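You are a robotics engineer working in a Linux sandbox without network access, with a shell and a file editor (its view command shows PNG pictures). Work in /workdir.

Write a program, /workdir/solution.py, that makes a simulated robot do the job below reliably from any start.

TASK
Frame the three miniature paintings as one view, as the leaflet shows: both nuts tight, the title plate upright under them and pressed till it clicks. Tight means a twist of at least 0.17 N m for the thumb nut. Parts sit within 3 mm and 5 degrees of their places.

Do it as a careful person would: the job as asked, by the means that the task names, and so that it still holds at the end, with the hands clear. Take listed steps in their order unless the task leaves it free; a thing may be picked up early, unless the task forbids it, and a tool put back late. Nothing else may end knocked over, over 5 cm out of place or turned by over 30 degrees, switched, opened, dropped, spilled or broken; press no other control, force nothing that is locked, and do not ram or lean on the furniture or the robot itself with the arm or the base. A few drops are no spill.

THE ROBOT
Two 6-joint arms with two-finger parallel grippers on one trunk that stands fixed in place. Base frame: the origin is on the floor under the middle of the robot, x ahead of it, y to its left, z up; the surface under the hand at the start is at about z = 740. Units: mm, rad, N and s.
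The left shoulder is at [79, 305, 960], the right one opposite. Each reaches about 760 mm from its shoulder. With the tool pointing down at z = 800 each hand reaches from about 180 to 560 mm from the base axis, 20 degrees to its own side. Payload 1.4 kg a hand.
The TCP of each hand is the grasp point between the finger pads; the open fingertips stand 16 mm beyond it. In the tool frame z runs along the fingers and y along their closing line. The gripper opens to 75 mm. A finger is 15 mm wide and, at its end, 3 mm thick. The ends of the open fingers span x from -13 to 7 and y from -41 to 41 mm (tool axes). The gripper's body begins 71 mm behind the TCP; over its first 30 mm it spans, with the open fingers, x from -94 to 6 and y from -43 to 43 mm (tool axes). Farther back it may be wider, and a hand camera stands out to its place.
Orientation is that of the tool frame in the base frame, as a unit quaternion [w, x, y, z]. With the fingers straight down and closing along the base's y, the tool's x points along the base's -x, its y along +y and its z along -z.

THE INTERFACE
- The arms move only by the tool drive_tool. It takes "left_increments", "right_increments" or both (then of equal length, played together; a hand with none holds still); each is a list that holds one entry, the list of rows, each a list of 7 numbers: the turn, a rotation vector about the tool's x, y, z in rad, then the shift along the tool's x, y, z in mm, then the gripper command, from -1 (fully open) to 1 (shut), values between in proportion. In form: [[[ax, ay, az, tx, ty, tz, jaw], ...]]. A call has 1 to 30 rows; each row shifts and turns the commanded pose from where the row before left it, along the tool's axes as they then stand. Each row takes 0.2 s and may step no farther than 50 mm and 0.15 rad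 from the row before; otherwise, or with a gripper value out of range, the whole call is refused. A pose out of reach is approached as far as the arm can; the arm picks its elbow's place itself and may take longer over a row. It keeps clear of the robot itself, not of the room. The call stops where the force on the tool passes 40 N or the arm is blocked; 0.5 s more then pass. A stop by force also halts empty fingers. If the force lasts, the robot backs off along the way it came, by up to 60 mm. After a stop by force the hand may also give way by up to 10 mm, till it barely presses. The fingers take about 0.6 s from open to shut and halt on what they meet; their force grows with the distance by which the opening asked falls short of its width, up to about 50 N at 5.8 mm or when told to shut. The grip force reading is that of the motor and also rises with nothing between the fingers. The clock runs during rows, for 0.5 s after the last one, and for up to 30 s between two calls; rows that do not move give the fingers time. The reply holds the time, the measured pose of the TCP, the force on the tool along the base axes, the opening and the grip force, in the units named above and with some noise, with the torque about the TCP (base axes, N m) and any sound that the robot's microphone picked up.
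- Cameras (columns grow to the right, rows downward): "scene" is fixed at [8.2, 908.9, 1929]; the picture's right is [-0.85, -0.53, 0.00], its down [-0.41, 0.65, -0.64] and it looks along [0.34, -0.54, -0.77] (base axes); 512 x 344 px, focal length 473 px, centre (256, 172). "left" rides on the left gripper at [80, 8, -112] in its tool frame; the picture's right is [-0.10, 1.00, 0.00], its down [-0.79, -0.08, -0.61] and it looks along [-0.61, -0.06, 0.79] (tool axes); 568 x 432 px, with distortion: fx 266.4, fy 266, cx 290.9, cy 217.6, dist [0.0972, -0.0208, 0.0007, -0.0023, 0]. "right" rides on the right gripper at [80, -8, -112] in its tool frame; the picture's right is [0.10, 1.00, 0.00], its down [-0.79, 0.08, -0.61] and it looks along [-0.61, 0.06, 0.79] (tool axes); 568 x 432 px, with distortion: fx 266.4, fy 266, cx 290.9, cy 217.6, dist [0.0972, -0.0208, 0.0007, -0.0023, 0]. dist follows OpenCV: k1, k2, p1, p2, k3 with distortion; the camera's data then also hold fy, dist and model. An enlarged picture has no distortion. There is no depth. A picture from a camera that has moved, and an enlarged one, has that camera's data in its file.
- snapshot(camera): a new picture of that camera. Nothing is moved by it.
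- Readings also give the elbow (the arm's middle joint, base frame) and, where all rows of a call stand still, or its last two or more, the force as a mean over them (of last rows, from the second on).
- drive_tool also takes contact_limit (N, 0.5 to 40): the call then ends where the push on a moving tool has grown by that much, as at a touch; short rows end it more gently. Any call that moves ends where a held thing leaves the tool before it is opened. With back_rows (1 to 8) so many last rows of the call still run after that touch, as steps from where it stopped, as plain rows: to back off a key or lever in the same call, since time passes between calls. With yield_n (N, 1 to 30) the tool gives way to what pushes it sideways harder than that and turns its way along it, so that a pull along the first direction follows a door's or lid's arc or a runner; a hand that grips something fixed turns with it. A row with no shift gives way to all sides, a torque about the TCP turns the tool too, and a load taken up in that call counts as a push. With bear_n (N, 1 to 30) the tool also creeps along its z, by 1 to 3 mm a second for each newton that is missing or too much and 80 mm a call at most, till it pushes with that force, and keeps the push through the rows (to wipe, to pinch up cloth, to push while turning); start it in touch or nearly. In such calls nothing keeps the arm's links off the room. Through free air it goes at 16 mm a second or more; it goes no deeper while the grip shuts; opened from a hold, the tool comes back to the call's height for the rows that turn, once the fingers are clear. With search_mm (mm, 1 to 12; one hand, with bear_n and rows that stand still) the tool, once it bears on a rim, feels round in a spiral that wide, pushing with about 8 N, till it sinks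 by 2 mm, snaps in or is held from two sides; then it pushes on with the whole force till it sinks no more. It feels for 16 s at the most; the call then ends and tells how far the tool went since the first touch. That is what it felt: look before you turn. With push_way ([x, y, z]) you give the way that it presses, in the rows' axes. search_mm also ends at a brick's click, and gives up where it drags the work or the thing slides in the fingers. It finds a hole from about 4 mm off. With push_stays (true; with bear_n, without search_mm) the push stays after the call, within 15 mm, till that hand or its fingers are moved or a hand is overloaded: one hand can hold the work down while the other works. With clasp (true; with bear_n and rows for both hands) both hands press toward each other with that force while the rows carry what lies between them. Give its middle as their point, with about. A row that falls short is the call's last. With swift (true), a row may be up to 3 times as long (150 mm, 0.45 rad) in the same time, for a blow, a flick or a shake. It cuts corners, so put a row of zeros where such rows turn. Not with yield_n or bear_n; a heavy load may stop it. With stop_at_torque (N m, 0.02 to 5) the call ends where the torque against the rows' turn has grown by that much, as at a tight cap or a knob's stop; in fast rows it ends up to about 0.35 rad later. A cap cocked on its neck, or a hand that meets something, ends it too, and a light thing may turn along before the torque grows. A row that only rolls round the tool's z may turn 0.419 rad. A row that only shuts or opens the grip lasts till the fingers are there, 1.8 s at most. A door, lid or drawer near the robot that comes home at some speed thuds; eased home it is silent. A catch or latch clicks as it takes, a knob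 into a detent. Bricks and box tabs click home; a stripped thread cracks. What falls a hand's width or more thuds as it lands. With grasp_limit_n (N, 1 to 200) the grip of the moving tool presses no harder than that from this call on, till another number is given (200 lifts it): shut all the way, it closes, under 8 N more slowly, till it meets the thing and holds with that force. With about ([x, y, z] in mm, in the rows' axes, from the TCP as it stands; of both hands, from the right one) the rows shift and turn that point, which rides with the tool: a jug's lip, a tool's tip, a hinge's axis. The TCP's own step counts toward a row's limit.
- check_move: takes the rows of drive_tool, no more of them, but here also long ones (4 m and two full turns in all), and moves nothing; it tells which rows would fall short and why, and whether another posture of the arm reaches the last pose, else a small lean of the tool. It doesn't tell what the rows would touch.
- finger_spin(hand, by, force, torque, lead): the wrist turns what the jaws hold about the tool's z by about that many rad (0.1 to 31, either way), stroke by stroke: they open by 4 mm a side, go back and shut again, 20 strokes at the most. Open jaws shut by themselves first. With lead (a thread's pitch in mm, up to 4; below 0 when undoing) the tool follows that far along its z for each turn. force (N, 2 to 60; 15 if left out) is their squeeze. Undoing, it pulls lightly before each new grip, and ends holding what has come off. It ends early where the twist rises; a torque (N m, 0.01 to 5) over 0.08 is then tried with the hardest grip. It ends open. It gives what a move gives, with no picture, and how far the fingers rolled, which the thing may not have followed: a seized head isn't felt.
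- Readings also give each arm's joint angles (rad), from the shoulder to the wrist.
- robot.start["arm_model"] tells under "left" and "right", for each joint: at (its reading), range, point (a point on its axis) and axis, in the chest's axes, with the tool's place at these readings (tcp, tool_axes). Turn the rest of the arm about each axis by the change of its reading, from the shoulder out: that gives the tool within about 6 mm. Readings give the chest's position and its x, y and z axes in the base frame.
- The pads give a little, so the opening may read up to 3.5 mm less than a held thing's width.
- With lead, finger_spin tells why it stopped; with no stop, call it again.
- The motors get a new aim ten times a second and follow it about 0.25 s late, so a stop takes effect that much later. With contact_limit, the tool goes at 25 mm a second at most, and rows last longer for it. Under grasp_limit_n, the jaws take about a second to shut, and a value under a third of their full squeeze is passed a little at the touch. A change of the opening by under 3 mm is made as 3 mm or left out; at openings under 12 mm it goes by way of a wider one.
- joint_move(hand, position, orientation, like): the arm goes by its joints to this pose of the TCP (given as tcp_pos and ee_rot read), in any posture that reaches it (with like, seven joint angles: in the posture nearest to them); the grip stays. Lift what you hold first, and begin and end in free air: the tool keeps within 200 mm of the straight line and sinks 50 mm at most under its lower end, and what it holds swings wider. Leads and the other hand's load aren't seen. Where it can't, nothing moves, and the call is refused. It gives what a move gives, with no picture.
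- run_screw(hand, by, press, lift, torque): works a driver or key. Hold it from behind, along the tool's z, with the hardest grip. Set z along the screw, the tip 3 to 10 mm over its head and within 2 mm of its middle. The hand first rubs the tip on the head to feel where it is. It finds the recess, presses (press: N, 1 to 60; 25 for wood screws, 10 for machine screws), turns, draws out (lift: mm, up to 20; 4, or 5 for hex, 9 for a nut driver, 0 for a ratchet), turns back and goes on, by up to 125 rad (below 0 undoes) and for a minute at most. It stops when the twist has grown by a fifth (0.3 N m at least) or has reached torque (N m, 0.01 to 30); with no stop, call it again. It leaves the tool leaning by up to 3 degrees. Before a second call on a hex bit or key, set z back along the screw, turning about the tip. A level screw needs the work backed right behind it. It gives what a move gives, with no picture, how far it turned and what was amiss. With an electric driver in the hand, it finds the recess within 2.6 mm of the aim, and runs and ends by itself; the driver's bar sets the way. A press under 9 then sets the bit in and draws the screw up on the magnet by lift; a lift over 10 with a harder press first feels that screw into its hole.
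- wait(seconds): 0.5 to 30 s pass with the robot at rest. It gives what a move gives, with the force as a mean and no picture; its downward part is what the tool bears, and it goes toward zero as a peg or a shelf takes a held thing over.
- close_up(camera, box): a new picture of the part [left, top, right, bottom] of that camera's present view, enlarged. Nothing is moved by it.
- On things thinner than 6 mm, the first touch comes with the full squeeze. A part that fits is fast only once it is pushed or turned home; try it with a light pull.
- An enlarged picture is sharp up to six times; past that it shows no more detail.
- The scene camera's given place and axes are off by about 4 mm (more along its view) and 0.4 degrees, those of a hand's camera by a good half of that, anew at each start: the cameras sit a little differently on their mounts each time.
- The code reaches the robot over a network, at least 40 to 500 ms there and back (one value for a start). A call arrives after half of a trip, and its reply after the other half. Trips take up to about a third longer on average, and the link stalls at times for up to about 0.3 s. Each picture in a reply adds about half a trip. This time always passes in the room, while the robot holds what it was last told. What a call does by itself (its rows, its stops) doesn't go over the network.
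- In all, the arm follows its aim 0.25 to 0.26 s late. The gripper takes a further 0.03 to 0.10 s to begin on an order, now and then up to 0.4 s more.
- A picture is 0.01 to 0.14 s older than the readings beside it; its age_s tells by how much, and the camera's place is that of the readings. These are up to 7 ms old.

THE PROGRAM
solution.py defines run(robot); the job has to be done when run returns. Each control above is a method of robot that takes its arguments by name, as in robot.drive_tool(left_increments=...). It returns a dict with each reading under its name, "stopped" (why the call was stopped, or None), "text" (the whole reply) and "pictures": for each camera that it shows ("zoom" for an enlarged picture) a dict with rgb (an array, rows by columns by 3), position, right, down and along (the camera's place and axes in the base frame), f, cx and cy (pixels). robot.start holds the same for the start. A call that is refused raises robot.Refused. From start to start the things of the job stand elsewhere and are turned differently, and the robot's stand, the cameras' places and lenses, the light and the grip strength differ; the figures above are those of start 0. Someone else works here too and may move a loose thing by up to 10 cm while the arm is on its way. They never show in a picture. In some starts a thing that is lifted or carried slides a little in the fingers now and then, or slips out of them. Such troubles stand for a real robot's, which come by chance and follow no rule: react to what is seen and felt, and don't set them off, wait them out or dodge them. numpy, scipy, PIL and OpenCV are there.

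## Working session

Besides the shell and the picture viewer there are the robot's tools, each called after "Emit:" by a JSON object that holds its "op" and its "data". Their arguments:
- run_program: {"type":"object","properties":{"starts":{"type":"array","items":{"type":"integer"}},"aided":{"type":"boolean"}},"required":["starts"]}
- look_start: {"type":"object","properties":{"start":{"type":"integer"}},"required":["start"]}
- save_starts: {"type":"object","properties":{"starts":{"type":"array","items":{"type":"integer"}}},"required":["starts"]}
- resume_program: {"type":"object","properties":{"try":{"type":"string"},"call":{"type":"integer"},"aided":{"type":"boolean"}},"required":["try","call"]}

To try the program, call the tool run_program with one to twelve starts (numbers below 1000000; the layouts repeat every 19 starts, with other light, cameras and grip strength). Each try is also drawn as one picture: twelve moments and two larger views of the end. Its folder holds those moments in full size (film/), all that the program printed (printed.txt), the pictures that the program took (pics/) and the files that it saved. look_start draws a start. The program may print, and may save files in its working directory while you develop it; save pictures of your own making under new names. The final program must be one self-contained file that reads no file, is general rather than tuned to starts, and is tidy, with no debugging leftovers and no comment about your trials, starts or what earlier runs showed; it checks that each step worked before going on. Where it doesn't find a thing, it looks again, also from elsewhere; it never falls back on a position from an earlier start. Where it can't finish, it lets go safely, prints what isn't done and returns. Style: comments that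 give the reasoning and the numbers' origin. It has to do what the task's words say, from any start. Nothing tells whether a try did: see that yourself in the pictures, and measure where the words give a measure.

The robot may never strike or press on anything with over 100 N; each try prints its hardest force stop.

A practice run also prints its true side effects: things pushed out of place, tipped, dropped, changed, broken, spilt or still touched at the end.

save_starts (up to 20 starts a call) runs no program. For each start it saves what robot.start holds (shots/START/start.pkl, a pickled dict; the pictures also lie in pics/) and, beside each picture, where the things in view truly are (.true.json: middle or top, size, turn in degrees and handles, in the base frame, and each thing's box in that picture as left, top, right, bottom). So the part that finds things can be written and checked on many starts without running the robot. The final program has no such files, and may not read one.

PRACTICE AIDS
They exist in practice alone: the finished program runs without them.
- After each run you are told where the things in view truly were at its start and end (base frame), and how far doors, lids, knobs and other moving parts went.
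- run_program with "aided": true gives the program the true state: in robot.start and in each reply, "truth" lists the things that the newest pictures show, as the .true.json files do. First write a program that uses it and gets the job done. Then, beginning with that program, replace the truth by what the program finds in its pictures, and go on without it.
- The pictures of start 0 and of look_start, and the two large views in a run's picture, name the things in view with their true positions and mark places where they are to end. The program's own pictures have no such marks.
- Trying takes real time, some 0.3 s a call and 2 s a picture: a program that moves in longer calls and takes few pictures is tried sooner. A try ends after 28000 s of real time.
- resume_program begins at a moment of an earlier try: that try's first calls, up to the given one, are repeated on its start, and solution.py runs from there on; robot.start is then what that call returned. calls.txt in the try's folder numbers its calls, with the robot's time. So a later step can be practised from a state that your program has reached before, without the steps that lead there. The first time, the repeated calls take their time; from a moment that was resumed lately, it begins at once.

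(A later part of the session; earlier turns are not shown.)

```bash
cd /workdir && cat src/h_plan.py src/i_bench.py
```

```text
# ---------------------------------------------------------------------------------------------
# Planning: where to grip, with which arm, and where to set a thing down in between.

PAD = shift(1, 0, 10)  # the middle of the pads' ends, which do the gripping, in the tool's frame


def hand_points(opening):
    """Points on the hand, in the tool's frame, and the distance that each is to keep."""
    table, points = np.array(FINGER[::-1], float), []
    for z in 16, 9, 2, -6, -18, -31, -45, -64:
        back, front, inner, outer = (np.interp(z, table[:, 0], table[:, k]) for k in range(1, 5))
        points += [(x, side * (opening / 2 + y), z, 1 + (16 - z) / 16) for x in np.linspace(back, front, 3 + (z < 0))
                   for y in (inner, outer)[z > -10:] for side in (-1, 1)]
    points += [(x, y, z, 8) for x in (-94, -60, -26, 7) for y in (-43, 0, 43) for z in (-70, -101)]
    points += [(x, y, z, 12) for x, z in ((64, -124), (97, -99), (111, -117), (78, -143)) for y in (-29, 0, 29)]  # the camera
    points += [(40, 0, -125, 26), (-44, 0, -135, 46), (-44, 0, -190, 46)]  # its bracket and the wrist
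    return np.array(points)[:, :3], np.array(points)[:, 3]


def skin(shape):
    """Points on a shape's lower and upper edges, no more than 12 mm apart."""
    low, high = shape.low, shape.high
    x, y, z = grid(np.linspace(low[0], high[0], int((high[0] - low[0]) / 12) + 2),
                   np.linspace(low[1], high[1], int((high[1] - low[1]) / 12) + 2), (low[2], high[2]))
    return np.stack([x, y, z], -1)


def clearance(points, keep, bodies, table=True):
    """For each set of points (sets, n, 3): the least of their distances from anything, less `keep`.
    It is exact up to 40 mm."""
    keep = np.broadcast_to(keep, points.shape[:-1])
    gaps = np.minimum(points[..., 2] - keep if table else np.full(keep.shape, 40.0), 40)
    for shape, T in bodies:
        corners = apply(T, shape.corners)
        reach = (keep + 40)[..., None]
        near = ((points > corners.min(0) - reach) & (points < corners.max(0) + reach)).all(-1)
        for middle, half in shape.blocks if near.any() else ():
            out = abs(apply(inv(T @ middle), points[near])) - half
            gaps[near] = np.minimum(gaps[near], length(np.maximum(out, 0)) + np.minimum(out.max(-1), 0) - keep[near])
    return gaps.min(-1)


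def hand_clearance(tools, opening, bodies):
    points, keep = hand_points(opening)
    return clearance(apply(tools, points), keep, bodies)


def strain(arm, tools):
    """A cost that grows as tool poses, and those 25 mm above them, come near the arm's limits."""
    room = np.minimum(arm.room(tools), arm.room(shift(z=25) @ tools))
    return np.where(room > 4, 3 * np.exp(-np.maximum(room - 4, 0) / 10), np.inf)


def ease(arm, tools, opening, bodies):
    """The cost of coming down on each of these tool poses, infinite where that cannot be done."""
    cost = strain(arm, tools)
    can = np.isfinite(cost)
    if can.any():
        gap = np.min([hand_clearance(shift(z=z) @ tools[can], opening, bodies) for z in (0, 20)], axis=0)
        cost[can] += np.where(gap > 0, 0.5 * np.exp(-np.maximum(gap, 0) / 2), np.inf)
    return cost


def grasps(thing, final):
    """Tool poses in a thing's frame, closing along its y, and what each costs.
    Lean is about the closing line, camera down if above 0; cant is across it, and pinches the
    thing on the slant, so it is the last resort. A final grasp is one fit for the assembly."""
    spots = thing.grip.final_spots if final else thing.grip.spots
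    spin, x, lean, cant = grid(np.arange(thing.grip.spins) * 2 * np.pi / thing.grip.spins, spots,
                               np.arange(-40, 56, 5) * DEG, np.array([0, -8, 8, -16, 16, -24, 24]) * DEG)
    G = turn(2, spin) @ shift(x) @ turn(1, -lean) @ turn(0, cant) @ DOWN @ inv(PAD)
    tips = [(x, side * y, 16) for x in FINGER[0][1:3] for side in (-1, 1) for y in [thing.grip.open / 2 + FINGER[0][4]]]
    G[:, 2, 3] += thing.grip.floor - apply(G, tips)[..., 2].min(-1)
    bite = thing.shape.high[2] - apply(G, [(1, side * thing.grip.width / 2, 16) for side in (-1, 1)])[..., 2].max(-1)
    cost = (lean / 0.7) ** 2 + abs(cant) / 0.08 + ((x - spots[0]) / 70) ** 2
    good = bite > thing.grip.bite
    return G[good], cost[good] * (1.0 if final else 0.6)


class Move:
    """An arm takes a thing by a grasp and sets it down at a pose."""

    def __init__(self, cost=np.inf, arm=None, grasp=None, to=None, final=False):
        self.cost, self.arm, self.grasp, self.to, self.final = cost, arm, grasp, to, final


def plan(arms, thing, bodies):
    """The next move for a thing: straight into the frame, or to a spot on the table from which
    an arm can take it there more easily. It has no arm if the thing cannot be gripped."""
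    here, grip = bodies + [(thing.shape, thing.pose)], thing.grip
    best, last, first = Move(), [], []
    for arm in arms:
        G, cost = grasps(thing, True)
        taking = ease(arm, thing.pose @ G, grip.open, here)
        for goal in thing.goal @ thing.alike:
            putting = cost + ease(arm, goal @ G, grip.open, bodies + [(thing.shape, goal)])
            k = (taking + putting).argmin()
            if taking[k] + putting[k] < best.cost:
                best = Move(taking[k] + putting[k], arm, G[k], goal, True)
            last += [(putting[k], arm, G[k]) for k in np.argsort(putting)[:8] if np.isfinite(putting[k])]
        G, cost = grasps(thing, False)
        taking = cost + ease(arm, thing.pose @ G, grip.open, here)
        first += [(taking[k], arm, G[k]) for k in np.argsort(taking)[:120:4] if np.isfinite(taking[k])]
    last, first = sorted(last, key=lambda v: v[0])[:24], sorted(first, key=lambda v: v[0])[:40]
    detour = 2.5
    if not (first and last) or best.cost < first[0][0] + last[0][0] + detour + 0.5:
        return best

    x, y, angle = grid(np.arange(-480, 481, 30), np.arange(-290, 60, 25), np.arange(0, 2 * np.pi, np.pi / 9))
    spots = shift(x, y) @ turn(2, angle)
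    gap = clearance(apply(spots, skin(thing.shape)), 0, bodies, table=False)
    spots, cost = spots[gap > 14], detour + np.exp((14 - gap[gap > 14]) / 10)
    cost += length(spots[:, :3, 3] - thing.pose[:3, 3]) / 2000
    stages = [np.array([c + strain(arm, spots @ G) for c, arm, G in options]) for options in (first, last)]
    cost += stages[0].min(0) + stages[1].min(0)
    order = np.argsort(cost)
    for some in np.array_split(order[cost[order] < best.cost][:3000], 10):
        for options, stage in zip((first, last), stages):
            G = np.array([G for _, _, G in options])[stage[:, some].argmin(0)]
            if len(some):
                cost[some[hand_clearance(spots[some] @ G, grip.open + 6, bodies) < 0.3]] = np.inf
        if np.isfinite(cost[some]).any():
            k = some[cost[some].argmin()]
            return Move(cost[k], *first[stages[0][:, k].argmin()][1:], spots[k])
    return best


def hooks(thing, side, bearing):
    """Tool poses, in a thing's frame, with the shut fingertips just over its edge at this side
    (an angle) and the hand leaning toward `bearing`; and what each costs."""
    top = thing.shape.high[2]
    across = abs(np.sin(side)) > 0.5 or thing.shape is NUT
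    half, spots = (thing.shape.high[1], thing.grip.spots) if across else (thing.shape.high[0], (0,))
    x, over, aside, lean, roll = grid(spots, (11, 8, 5), np.array([0, -20, 20]) * DEG, np.arange(20, 71, 5) * DEG,
                                      np.array([0, -40, 40, -60, 60, -75, 75, -90, 90, -105, 105]) * DEG)
    R = turn(2, bearing - side + aside) @ turn(1, -lean) @ turn(2, roll) @ DOWN
    edges = np.array([[(row[k], sign * row[4], row[0]) for k in (1, 2) for sign in (-1, 1)] for row in FINGER[:2]])
    points = apply(R, np.linspace(*edges, 15).reshape(-1, 3))
    points -= np.take_along_axis(points, points[..., 2:].argmin(1)[:, None], 1)  # from the lowest corner on
    resting = np.where(points[..., 0] + over[:, None] < 0, top - points[..., 2], 3).max(1)
    R = shift(*-apply(R, edges[0].mean(0)).T) @ R
    corners = apply(R, edges[0])
    corner = np.take_along_axis(corners, corners[..., 2:].argmin(1)[:, None], 1)[:, 0]
    tools = turn(2, side) @ shift(half + over - corner[:, 0], x - corner[:, 1] / 2, resting - corner[:, 2]) @ R
    depth = top - resting
    cost = 6 / np.maximum(depth, 0.1) + (x / 60) ** 2 + (11 - over) / 6 + abs(aside)
    return tools[depth > 1], cost[depth > 1]


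def plan_drag(arms, thing, bodies):
    """For a thing too far off to grip: how to hook it and where to draw it. The fingers' backs
    are no grippier than the table, so pressing on its top would not do."""
    best = Move()
    G, grasp_cost = grasps(thing, False)
    G, grasp_cost = G[grasp_cost < 1.5], grasp_cost[grasp_cost < 1.5]
    at_first = clearance(apply(thing.pose[None], skin(thing.shape)), 0, bodies, False)[0]
    for arm in arms:
        foot = apply(inv(thing.pose), arm.base[:3, 3])
        bearing = np.arctan2(-foot[1], -foot[0])
        sides = bearing + np.array([0, -0.6, 0.6]) if thing.shape is NUT else np.arange(4) * np.pi / 2
        for side in sides[np.cos(sides - bearing) > 0.3]:
            tools, cost = hooks(thing, side, bearing)
            cost += ease(arm, thing.pose @ tools, 0, bodies + [(thing.shape, shift(z=-8) @ thing.pose)])
            if not np.isfinite(cost).any():
                continue
            off, far = grid(np.arange(-30, 31, 15) * DEG, np.arange(30, 170, 12))
            way = heading(thing.pose) + side + off
            ends = shift(-far * np.cos(way), -far * np.sin(way)) @ thing.pose
            gap = np.minimum.accumulate(clearance(apply(ends, skin(thing.shape)), 0, bodies, False).reshape(5, -1), 1).ravel()
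            then = np.array([min((grasp_cost + strain(a, end @ G)).min() for a in arms) for end in ends])
            then = np.minimum(then, length(ends[:, :2, 3] - arm.base[:2, 3]) / 40) + far / 100 + 2 * abs(off) + 2 * np.exp(-gap / 8)
            then[gap < min(at_first - 1, 5)] = np.inf
            for total, i, k in sorted((cost[i] + then[k], i, k) for i in np.argsort(cost)[:12] for k in np.argsort(then)[:12]):
                if total >= best.cost:
                    break
                sweep = shift(*(np.linspace(0.1, 1, 10)[:, None] * (ends[k] - thing.pose)[:3, 3]).T) @ thing.pose @ tools[i]
                if np.isfinite(strain(arm, sweep)).all() and hand_clearance(sweep, 0, bodies).min() > 0:
                    best = Move(total, arm, tools[i], ends[k])
    return best


def route(arm, goal, bodies):
    """Joint readings that lead to a tool pose clear of everything, with a load kept level; or None."""
    q = np.array([arm.q, arm.joints(goal)])
    frames = arm.tool_at(np.linspace(*q, int(abs(q[1] - q[0]).max() / 0.06) + 3))
    points, keep = hand_points(max(arm.opening, arm.jaw))
    grasp = np.eye(4)
    if arm.load:
        thing, grasp = arm.load
        extra = apply(inv(grasp), skin(thing.shape))
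        points, keep = np.vstack([points, extra]), np.r_[keep, np.full(len(extra), 2.0)]
        frames = frames @ inv(grasp)
        frames[1:-1, :3, :3] = turn(2, heading(frames[1:-1]))[:, :3, :3]
    frames[:, 2, 3] = np.linspace(frames[0, 2, 3], frames[-1, 2, 3], len(frames))
    tools = frames[[0] * 6 + list(range(len(frames))) + [-1] * 6] @ grasp
    share = np.r_[np.arange(6) / 6, np.ones(len(frames)), np.arange(6)[::-1] / 6][:, None]
    inward = unit((arm.base[:3, 3] - tools[:, :3, 3]) * [1, 1, 0])
    # Detours rise, or draw in toward the arm's foot, before they travel; low ones come first, as a load may slip out.
    best, best_path = -6, None
    for lift, pull in sorted(itertools.product((0, 20, 45, 80, 130), (0, 40, 90, 150, 220)), key=lambda v: 2.5 * v[0] + v[1]):
        path = arm.joints(arm.within_reach(shift(*(share * (lift * UP + pull * inward)).T) @ tools))
        path[[0, -1]] = q
        places = apply(arm.tool_at(path), points)
        gap = clearance(places, keep, bodies)
        way = np.r_[0, np.cumsum(length(np.diff(places, axis=0)).max(1))]
        spare = (gap - np.minimum(np.minimum(gap[0] + way / 8, gap[-1] + (way[-1] - way) / 8) - 2, 12)).min()
        if spare > best and abs(np.diff(path, axis=0)).max() < 0.6:
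            best, best_path = spare, path
            if spare >= 0:
                break
    say('route', lift, pull, '%.1f' % best)  #dev
    return best_path


def vantage(arm, points, bodies, rolls=(0, -45, 45, -90, 90)):
    """The tool pose from which the arm's camera sees these points best, or None."""
    middle = points.mean(0)
    out = middle - arm.base[:3, 3]
    lean, roll, row, far = grid(np.arange(-20, 51, 10) * DEG, np.array(rolls) * DEG, (-0.45, -0.25, 0), (150, 190, 240, 300, 380))
    R = turn(2, np.arctan2(out[1], out[0])) @ turn(1, -lean) @ turn(2, roll) @ DOWN
    seen = apply(R @ arm.camera_in_tool() @ shift(0, row * far, far), (0, 0, 0))
    tools = shift(*(middle - seen).T) @ R
    cameras = tools @ arm.camera_in_tool()
    ray = cameras[:, None, :3, 3] - points
    shown = arm.lens.shows(arm.lens.pixels(apply(inv(cameras), points)))
    worth = (shown * np.sqrt(np.maximum(ray[..., 2], 0)) / length(ray)).mean(1) * shown.mean(1) ** 2
    worth *= (arm.room(tools) > 10) & (hand_clearance(tools, 75, bodies) > 20)
    return tools[worth.argmax()] if worth.max() > 0 else None
# ---------------------------------------------------------------------------------------------
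# The bench: what is known of it, how the arms get about on it and how they look at it.

class Setback(Exception):
    """A step did not come out as meant; it may be tried again."""


# Survey poses, from an arm's foot: bearing (degrees, outward), distance, height, lean (degrees).
# At that height the hand passes over the parts, and at that distance it stays short of the leaflet.
PARK = (55, 240, 20, -5)
SURVEY = [(40, 420, 0, 22), (8, 420, 0, 22), (-25, 420, 0, 22), (-55, 400, 0, 15), (-50, 250, 20, -5), (0, 250, 20, -5)]
SECOND_SURVEY = [(60, 400, 0, 15), (25, 340, 20, 25), (-10, 440, 0, 30), (-40, 440, 0, 30), (-70, 340, 20, 15), (-25, 280, 20, 5)]
HERE = np.eye(4)


class Bench:
    def __init__(self, robot):
        self.arms = [Arm(robot, name) for name in ('left', 'right')]
        self.things = all_things()
        self.leaflet = None

    def bodies(self, *but):
        """All that is known to stand or lie on the table, but for these things."""
        fixed = [(BOARD, HERE)] + [(LEAFLET, self.leaflet)] * (self.leaflet is not None)
        return fixed + [(t.shape, t.pose) for t in self.things.values() if t.pose is not None and t not in but]

    def obstacles(self, *but):
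        arm = self.arms[0]
        return self.bodies(*but) + [(SHELF, arm.base @ inv(arm.foot))]

    # ----- getting about

    @staticmethod
    def station(arm, bearing, distance, height, lean):
        return arm.base @ turn(2, bearing * DEG * arm.outward) @ shift(distance, 0, height) @ turn(1, -lean * DEG) @ DOWN

    def park(self, arm):
        if not arm.parked:
            self.go(arm, self.station(arm, *PARK))
            arm.parked = True

    def go(self, arm, goal, jaw=None):
        arm.jaw = arm.jaw if jaw is None else jaw
        path = route(arm, goal, self.obstacles(*(arm.load or ())[:1]))
        if path is None:
            raise Setback('no free way for the %s arm' % arm.name)
        arm.bias = np.zeros(6)
        if arm.follow(path, 32 if arm.load else 46, rest=1):
            raise Setback('the %s arm was stopped: %s' % (arm.name, arm.reply['stopped']))

    def travel(self, arm, goal, jaw=None):
        """One arm works at a time; the other waits out of its way."""
        self.park(self.arms[arm is self.arms[0]])
        self.go(arm, goal, jaw)

    # ----- the first look round

    def sweep(self, arm, stations):
        views = []
        for station in stations:
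            self.travel(arm, self.station(arm, *station), 75)
            views.append(arm.snapshot())
        return views

    def sight_board(self, arm, view, wide):
        """Fits the board in a view and lets the arm's model learn from it."""
        tool, others = arm.tool_at(arm.place(view).q), self.bodies()[1:]
        zoom = view.f / arm.lens.f
        starts = search(view, BOARD, HERE, planar(24, 3, np.arange(-6, 7, 2) * DEG), blur=3 * zoom) if wide else [HERE]
        reaches = np.geomspace(20 * zoom, 3, 5).round()
        fit = max((refine([view], BOARD, HERE, [15] * 3 + [0.07] * 3, others, tool, start, reaches) for start in starts),
                  key=lambda f: f.support, default=Fit(HERE))
        show_fit(fit, 'board')  #dev
        say('sight', '%.2f %d' % (fit.score, fit.support), pp(fit.pose))  #dev
        if fit.score > 0.35 and fit.support > 40:
            arm.learn(view, fit, tool)

    def find_board(self, arm, views):
        """Sets the arm's frame by the board."""
        table, stand, errors = TableMap([arm.place(v) for v in views], (50, 0), (550, 300), 8), arm.stand, arm.errors.copy()
        for score, T in table.match(table.share('card', 'wood'), table.share('table'), (342, 170), np.arange(-24, 25, 4) * DEG, 3):
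            arm.stand, arm.errors, arm.sightings = inv(T) @ stand, errors.copy(), []
            for view in best_views([arm.place(v) for v in views], BOARD, HERE, 5):
                self.sight_board(arm, view, len(arm.sightings) < 2)
            say('board %.2f' % score, len(arm.sightings), pp(arm.foot @ inv(arm.base)))  #dev
            if len(arm.sightings) >= 2 and np.sort(arm.misfit)[1] < 5:
                return True
        arm.stand, arm.errors, arm.sightings = stand, errors, []
        return False

    def board_views(self, arm):
        """Close views of the board. With the hand rolled far both ways, they tell the wrist's errors apart."""
        near_end = np.clip(arm.base[0, 3] / 2, -90, 90)
        points = np.stack(grid(near_end + np.arange(-90, 91, 30), np.arange(-80, 81, 40), [BOARD_TOP]), -1)
        for rolls in (-70, -90), (-20, 0, 20), (70, 90):
            pose = vantage(arm, points, self.obstacles(), rolls)
            if pose is not None:
                self.travel(arm, arm.within_reach(shift(z=max((90 if arm.sightings else 120) - pose[2, 3], 0)) @ pose))
                yield arm.close_up(points, 1.5)

    def survey(self):
        """Finds the board with each hand's camera, then the leaflet, then the parts."""
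        views = {}
        for arm in self.arms:
            views[arm] = self.sweep(arm, SURVEY)
            if not arm.fit_fingers(arm.close_up(apply(arm.pose, np.concatenate(finger_hulls(75)[::3])), masked=False)):
                arm.fit_fingers(arm.view(views[arm][1].picture, masked=False))
            self.park(arm)
        found = [arm for arm in self.arms if self.find_board(arm, views[arm])]
        for arm in self.arms:
            if not found:
                views[arm] += self.sweep(arm, SECOND_SURVEY)
                found = [arm] * self.find_board(arm, views[arm])
        if not found:
            raise Setback('the board was not found')
        for arm in self.arms:
            if arm not in found:
                arm.stand = found[0].base @ inv(found[0].foot) @ arm.foot
        self.leaflet = find_leaflet([arm.place(v) for arm in found for v in views[arm]])
        if self.leaflet is None:
            raise Setback('the leaflet was not found')
        for arm in self.arms[::-1]:
            for view in self.board_views(arm):
                views[arm].append(view)
                if arm in found:
                    self.sight_board(arm, view, True)
            if arm not in found and not self.find_board(arm, views[arm]):
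                raise Setback('the %s camera did not find the board' % arm.name)
            say('misfit', arm.misfit)  #dev
        views = [arm.place(v) for arm in self.arms for v in views[arm]]
        self.leaflet = refine(views, LEAFLET, self.leaflet, [6, 6, 0.3, 0.003, 0.003, 0.02], gap=12).pose
        self.find(self.things.values(), views)

    def find(self, things, views, middle=(0, 50), reach=(720, 470)):
        """Looks for things in a map made from these views."""
        for view in views:
            view.hide([apply(inv(view.arm.place(view).pose) @ self.leaflet, LEAFLET.solids[0].points)], 2)
        table, plate = TableMap(views, middle, reach), self.things['plate']
        for thing in things:
            thing.pose = None
        for thing in things:
            if thing is plate and self.things['rest'].pose is not None:
                thing.pose = self.things['rest'].pose @ ON_REST
                continue
            fit = locate(thing, views, table, self.bodies())
            say('find', thing.name, '%.2f' % fit.score, fit.pose is not None and pp(fit.pose))  #dev
            if fit.score > 0.25:
                thing.pose = fit.pose
                if thing.grip is PAINTING_GRIP and sky_up(views, thing, fit.pose) < 0:
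                    thing.pose = fit.pose @ HALF_TURN
        plain, marked = self.things['plain rail'], self.things['marked rail']
        if plain.pose is not None and label_contrast(views, plain.pose) > (0.15 if marked.pose is None else label_contrast(views, marked.pose)):
            plain.pose, marked.pose = marked.pose, plain.pose

    def look(self, arm, thing, slack):
        """Fits a thing, which should be near the fingers, in a close picture."""
        spots = apply(thing.pose, skin(thing.shape))
        spots = spots[length(spots - apply(arm.pose, (0, 0, 30))) < 130]
        if not len(spots):
            return Fit(thing.pose), None
        view = arm.close_up(np.concatenate([spots + d for d in np.vstack([np.eye(3)[:2], -np.eye(3)[:2]]) * (slack + 2)]))
        fit = fit_near(view, thing.shape, thing.pose, self.bodies(thing), slack, [8, 8, 3, 0.01, 0.01, 0.15])
        show_fit(fit, thing.name)  #dev
        say('look', thing.name, '%.2f %d' % (fit.score, fit.support), pp(inv(thing.pose) @ fit.pose))  #dev
        return fit, view
```

```bash
cd /workdir && cat src/j_job.py dev/hooks.py exp/frame.py
```

```text
# ---------------------------------------------------------------------------------------------
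# The job.

CARRY = STUD_TOP + 14  # the height of a load's underside on its way: over the studs, and no more
IN_HAND = [3, 3, 0.8, 0.02, 0.03, 0.12]  # how far a load may be off in the pads' plane, across it, and in turn


class Job(Bench):

    # ----- finding a thing again

    def seek(self, thing, around):
        """Looks for a thing that is not where it was thought: near a place first, then all over."""
        arms = sorted(self.arms, key=lambda arm: length(arm.base[:2, 3] - around[:2]))
        points = np.stack(grid(*[c + np.arange(-120, 121, 40) for c in around[:2]], [10]), -1)
        views = []
        for arm, rolls in (arms[0], (0, -45, 45)), (arms[0], (-90, -45)), (arms[0], (45, 90)):
            pose = vantage(arm, points, self.obstacles(), rolls)
            if pose is not None:
                self.travel(arm, pose, 75)
                views.append(arm.snapshot())
                self.find([thing], views, around[:2], (330, 330))
                if thing.pose is not None:
                    return
        for arm in arms:
            views += self.sweep(arm, SURVEY)
            self.find([thing], views)
            if thing.pose is not None:
                return
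        raise Setback('the %s was not found' % thing.name)

    def approach(self, arm, thing, grasp, opening):
        """Hovers over a thing and takes its pose anew. False if it is no longer there."""
        lowest = apply(thing.pose @ grasp, hand_points(opening)[0])[:, 2].min()
        height = apply(thing.pose, thing.shape.corners)[:, 2].max() + 22 - lowest
        self.travel(arm, arm.within_reach(shift(z=height) @ thing.pose @ grasp), opening)
        fit, view = self.look(arm, thing, 9)
        if fit.score < 0.3:
            around, thing.pose = apply(thing.pose, (0, 0, 0)), None
            self.seek(thing, around)
            return False
        thing.pose = fit.pose
        if thing.grip is PAINTING_GRIP and sky_up([view], thing, fit.pose) < -0.1:
            thing.pose = fit.pose @ HALF_TURN
            return False
        return True

    # ----- moving a thing over the table

    def drag(self, thing):
        move = plan_drag(self.arms, thing, self.obstacles(thing))
        arm, way = move.arm, None if move.arm is None else (move.to - thing.pose)[:3, 3]
        if arm is None:
            raise Setback('the %s is out of reach' % thing.name)
        say('DRAG', thing.name, arm.name, '%.1f' % move.cost, way)  #dev
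        if not self.approach(arm, thing, move.grasp, 0):
            return
        hook = thing.pose @ move.grasp
        arm.glide(shift(z=14) @ hook)
        arm.settle(shift(z=14) @ hook, (2, 4), tries=3)
        # The arm gives 6 mm to the newton out there. A shallow hook needs 3 N to hold, a deep one less.
        depth = apply(thing.pose, thing.shape.high)[2] - apply(hook, hand_points(0)[0])[:, 2].min()
        hook = shift(z=-np.clip(26 - 1.5 * depth, 10, 22)) @ hook
        arm.glide(hook, shift(*(way + 8 * unit(way))) @ hook, speed=8)
        arm.glide(shift(z=70) @ arm.target, speed=25)
        around, thing.pose = thing.pose[:3, 3] + way, None
        self.seek(thing, around)

    def holds(self, arm):
        """The pads give, so the opening reads up to 3.5 mm less than the width between them."""
        return arm.load is not None and arm.jaw < 1 and -5 < arm.opening - arm.load[0].grip.width < 4

    def pick(self, move, thing):
        arm = move.arm
        if not self.approach(arm, thing, move.grasp, thing.grip.open):
            return False
        pose = thing.pose @ move.grasp
        arm.glide(shift(z=thing.shape.high[2]) @ pose)
        arm.settle(shift(z=thing.shape.high[2]) @ pose, (2, 9), tries=2)
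        arm.glide(pose)
        arm.settle(pose, (1.5, 1.5), tries=4)
        arm.grip(0, grasp_limit_n=200)
        # The fingers centre the thing and square it; along and up, it sits as the hand came to rest.
        off = apply(inv(thing.pose) @ arm.pose @ PAD, (0, 0, 0)) - apply(move.grasp @ PAD, (0, 0, 0))
        arm.load = thing, shift(off[0], 0, off[2]) @ move.grasp
        say('gripped', thing.name, arm.opening, off)  #dev
        if not self.holds(arm):
            raise Setback('the fingers missed the %s' % thing.name)
        arm.glide(shift(z=25) @ pose, arm.within_reach(shift(z=max(CARRY - thing.pose[2, 3], 30)) @ pose), speed=20)
        return True

    def carry(self, arm, pose):
        if self.holds(arm):
            self.travel(arm, arm.within_reach(pose @ arm.load[1]))
        if not self.holds(arm):
            raise Setback('the %s slipped out' % arm.load[0].name)

    def release(self, arm, rise):
        thing, grasp = arm.load
        thing.pose, arm.load = arm.pose @ inv(grasp), None
        arm.grip(thing.grip.open)
        arm.glide(shift(z=20) @ arm.pose, arm.within_reach(shift(z=rise) @ arm.pose), speed=15)

    def set_down(self, arm, pose):
        thing, grasp = arm.load
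        self.carry(arm, shift(z=45) @ pose)
        arm.glide(shift(z=12) @ pose @ grasp, speed=15)
        arm.settle(shift(z=12) @ pose @ grasp, (3, 5), tries=1)
        arm.glide(shift(z=-7) @ pose @ grasp, speed=5)
        self.release(arm, 45)
        thing.pose = pose

    # ----- putting a thing in its place

    def sight(self, arm, thing):
        """One picture of a thing and the board around it. Returns the view, placed by the board."""
        pads = apply(arm.pose @ PAD, (0, 0, 0))
        spots = np.stack(grid(np.arange(-170, 171, 17), np.arange(-85, 86, 17), [BOARD_TOP]), -1)
        view = arm.close_up(np.vstack([spots[length(spots - pads) < 90], pads]), 2)
        if arm.load:
            thing.pose = arm.pose @ inv(arm.load[1])
        reaches = np.geomspace(8 * view.f / arm.lens.f, 3, 4).round()
        fit = refine([view], BOARD, HERE, [3] * 3 + [0.012] * 3, self.bodies()[1:], arm.pose, reaches=reaches)
        show_fit(fit, 'board')  #dev
        say('board %.2f %d' % (fit.score, fit.support), pp(inv(arm.pose) @ fit.pose @ arm.pose))  #dev
        camera = inv(fit.pose) @ view.pose
        if fit.score > 0.3 and fit.support > 25:
            arm.learn(view, fit, arm.pose)
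        else:
            camera = view.pose
        view.pose = camera
        view.tool = camera @ inv(arm.camera_in_tool())
        return view

    def measure(self, arm, goal):
        """Sees how the load lies in the fingers and over the board. Returns the pose, as the
        arm reckons it, at which the tool would have the load at its goal; and the load's pose."""
        thing, grasp = arm.load
        view = self.sight(arm, thing)
        fit = fit_near(view, thing.shape, view.tool @ inv(grasp), self.bodies(thing), 4, IN_HAND, view.tool @ PAD @ turn(0, np.pi / 2))
        show_fit(fit, 'held ' + thing.name)  #dev
        say('held %.2f %d' % (fit.score, fit.support), pp(grasp @ inv(view.tool) @ fit.pose), 'to goal', pp(inv(goal) @ fit.pose))  #dev
        if fit.score < 0.25:
            raise Setback('the %s was not seen in the fingers' % thing.name)
        arm.load, thing.pose = (thing, inv(fit.pose) @ view.tool), fit.pose
        return arm.pose @ inv(view.tool) @ goal @ arm.load[1], fit.pose

    def line_up(self, arm, goal, gap=3.0):
        """Brings the load to just over what guides it. Returns the tool's pose for the seat."""
        thing = arm.load[0]
        guides = np.array([(x, 0, 0) for x in thing.grip.guides])
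        for look in range(4):
            seat, pose = self.measure(arm, goal)
            off = apply(pose, guides) - apply(goal, guides)
            if look and length(off[:, :2]).max() < 0.6 + 0.2 * look and off[:, 2].max() < thing.grip.entry + gap + 3:
                break
            over = shift(z=thing.grip.entry + gap) @ seat
            arm.glide(shift(z=max(off[:, 2].min() - thing.grip.entry - gap, 0) / 2) @ over, over, speed=5)
            arm.settle(over, (0.7, 1.8), apply(inv(arm.load[1]), guides))
        return seat

    def lower(self, arm, goal):
        """Lowers the load onto its guides and down to its seat. True if it got there."""
        thing = arm.load[0]
        for attempt in range(5):
            seat = self.line_up(arm, goal)
            stop = arm.glide(shift(z=-8) @ seat, speed=4)
            if not self.holds(arm):
                raise Setback('the %s slipped out' % thing.name)
            say('lowered', pp(inv(goal) @ goal @ arm.load[1] @ inv(seat) @ arm.pose @ inv(arm.load[1]) @ inv(goal) @ goal), force(arm))  #dev
            heights = apply(inv(goal) @ self.measure(arm, goal)[1], [(x, 0, 0) for x in thing.grip.guides])[:, 2]
            say('heights', heights)  #dev
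            if heights.max() < thing.grip.entry - 5:
                return True
            arm.glide(shift(z=thing.grip.entry + 6) @ seat, speed=8)
        return False

    def seated(self, arm, thing, goal):
        """Looks whether a thing that was let go lies in its place."""
        thing.pose = goal
        view = self.sight(arm, thing)
        fit = fit_near(view, thing.shape, goal, self.bodies(thing), 3, [2, 2, 4, 0.06, 0.06, 0.03])
        show_fit(fit, 'seated ' + thing.name)  #dev
        say('SEATED', thing.name, '%.2f %d' % (fit.score, fit.support), pp(inv(goal) @ fit.pose))  #dev
        thing.pose = fit.pose
        return fit.score > 0.3 and length(apply(fit.pose, thing.shape.corners) - apply(goal, thing.shape.corners)).max() < 2.5

    def fetch(self, thing):
        """Gets a thing into a hand that can put it in, over its place. Returns the move."""
        for _ in range(10):
            if thing.pose is None:
                self.seek(thing, np.zeros(3))
            move = plan(self.arms, thing, self.obstacles(thing))
            say('PLAN', thing.name, move.arm and (move.arm.name, move.final, '%.1f' % move.cost, pp(move.grasp), pp(move.to)))  #dev
            if move.arm is None:
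                self.drag(thing)
            elif self.pick(move, thing):
                if move.final:
                    self.carry(move.arm, shift(z=max(thing.grip.entry + 14, CARRY - 12 - move.to[2, 3])) @ move.to)
                    return move
                self.set_down(move.arm, move.to)
        raise Setback('the %s could not be brought within reach' % thing.name)

    def put_in(self, thing):
        move = self.fetch(thing)
        if not self.lower(move.arm, move.to):
            raise Setback('the %s would not go on' % thing.name)
        self.release(move.arm, 40)
        if not self.seated(move.arm, thing, move.to):
            raise Setback('the %s does not lie right' % thing.name)
        thing.placed = True

    def pair_off(self, kind):
        """Of two like parts, the one lying more to the left goes to the left."""
        left, right = self.things['left ' + kind], self.things['right ' + kind]
        if left.pose is not None and right.pose is not None and left.pose[0, 3] > right.pose[0, 3]:
            left.pose, right.pose = right.pose, left.pose
# ---- development hooks
import pickle,time,os
np.set_printoptions(precision=2,suppress=True,linewidth=170)
DEV=dict(views=[],calls=[],t0=time.time(),n=0)
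def say(*a):
    if os.getcwd()=='/workdir': return
    with open('log.txt','a') as f: print('%4.0f #%d'%(time.time()-DEV['t0'],DEV['n']),*a,file=f)
def note_view(v):
    v.number=DEV['n']; DEV['views'].append(dict(n=DEV['n'],hand=v.arm.name,q=v.q,opening=v.opening,picture=v.picture,errors=v.arm.errors.copy(),stand=v.arm.stand,tag=DEV.get('tag')))
def note_call(arm,rows,options):
    DEV['calls'].append(dict(n=DEV['n'],hand=arm.name,rows=rows,options=options,aim=arm.aim,q=arm.q,reply={k:v for k,v in arm.reply.items() if k not in('pictures','truth')}))
    if arm.reply['stopped']: say('STOP',arm.name,arm.reply['stopped'])
    snd=[l for l in arm.reply['text'].split('\n') if not l.startswith(('left','right','time','chest'))]
    if snd: say('TEXT',snd)
class Counted:
    def __init__(s,r): s._r=r; s.start=r.start; s.Refused=r.Refused; DEV['truth']=r.start.get('truth')
    def __getattr__(s,k):
        def f(**a):
            DEV['n']+=1; r=getattr(s._r,k)(**a)
            if r.get('truth'): DEV['truth']=r['truth']
            return r
        return f
def dev_save(robot,**extra):
    pickle.dump(dict(start=robot.start,views=DEV['views'],calls=DEV['calls'],**extra),open('log.pkl','wb'))
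def draw(fit,scale=1):
    ims=[];k=0
    for o in fit.outlines:
        im=cv2.resize(np.asarray(o.view.picture['rgb'])[...,::-1].copy(),None,fx=scale,fy=scale,interpolation=cv2.INTER_CUBIC)
        uv=o.view.project(apply(fit.pose,o.points))
        for p in uv:
            h=fit.hits[k];k+=1
            cv2.circle(im,tuple(int(round(((x+.5)*scale-.5)*16)) for x in p),16,(255,0,255) if h>.25 else (0,0,255),-1,cv2.LINE_AA,4)
        ims.append(im)
    return ims
def show_fit(fit,tag):
    if os.getcwd()=='/workdir': return
    os.makedirs('fits',exist_ok=True)
    for i,im in enumerate(draw(fit)):
        cv2.putText(im,'%s %.2f %d'%(tag,fit.score,fit.support),(4,424),0,.5,(0,255,255),1)
        cv2.imwrite('fits/%03d_%s%s.jpg'%(DEV['n'],tag.replace(' ','_'),i or ''),im)
def pp(T): return '[%.1f %.1f %.1f | %.1f %.1f %.1f]'%(*T[:3,3],*(Rotation.from_matrix(T[:3,:3]).as_euler('xyz')/DEG))
class FakeRobot:
    def __init__(s,start): s.start=start
def replay(run):
    L=pickle.load(open(f'/workdir/runs/{run}/log.pkl','rb')); return L,{h:Arm(FakeRobot(L['start']),h) for h in('left','right')}
def review(arms,rec,own=False,masked=True):
    a=arms[rec['hand']]; a.opening=rec['opening']
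    if own: a.errors=rec['errors'].copy(); a.stand=rec['stand']
    v=a.view(rec['picture'],masked); DEV['views'].pop(); v.number=rec['n']; return v
import json,io
def save_state(b,tag):
    os.makedirs('state',exist_ok=True)
    S=dict(leaflet=b.leaflet,things={n:{k:v for k,v in t.__dict__.items() if k not in('shape','grip')} for n,t in b.things.items()},n=DEV['n'],
           arms=[{k:v for k,v in a.__dict__.items() if k not in('robot','lens','reply','load')} for a in b.arms],rest_full=b.things['rest'].shape is REST_AND_PLATE)
    pickle.dump(S,open('state/%03d_%s.pkl'%(DEV['n'],tag.replace(' ','_')),'wb')); say('STATE',tag)
def load_state(cls,robot,path):
    S=pickle.load(open(path,'rb')); run=os.path.dirname(os.path.dirname(path))
    live=robot.start; robot.start=pickle.load(open(run+'/start.pkl','rb')); b=cls(robot); pickle.dump(robot.start,open('start.pkl','wb')); b.leaflet=S['leaflet']; DEV['n']=S['n']
    for n,d in S['things'].items(): b.things[n].__dict__.update({k:v for k,v in d.items() if k in('pose','placed') or k not in b.things[n].__dict__})
    if not S['rest_full']: b.things['rest'].shape=REST
    for a,d in zip(b.arms,S['arms']): a.__dict__.update(d)
    return b
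def begin(cls,robot):
    "resumes from the state named in dev/resume.txt if the robot's clock has run"
    robot=Counted(robot)
    if robot.start.get('time',1)!=0 or 'arm_model' not in robot.start: return load_state(cls,robot,open('/workdir/dev/resume.txt').read().strip()),True
    pickle.dump(robot.start,open('start.pkl','wb')); return cls(robot),False
def dump(): pickle.dump(dict(start=pickle.load(open('start.pkl','rb')),views=DEV['views'],calls=DEV['calls']),open('log.pkl','wb'))
def force(a): return np.array(a.reply[a.name+'_force'])
def run(robot):
    b,resumed=begin(Job,robot)
    try:
        if not resumed: b.survey(); b.pair_off('rail'); b.pair_off('nut'); save_state(b,'survey')
        for n in ['yellow painting','blue painting','green painting','plain rail','marked rail','left rail','right rail']:
            t=b.things[n]
            if t.placed: continue
            try: b.put_in(t)
            except Setback as e: say('SETBACK',e); print(e); return
            save_state(b,n)
    finally: dump()
```

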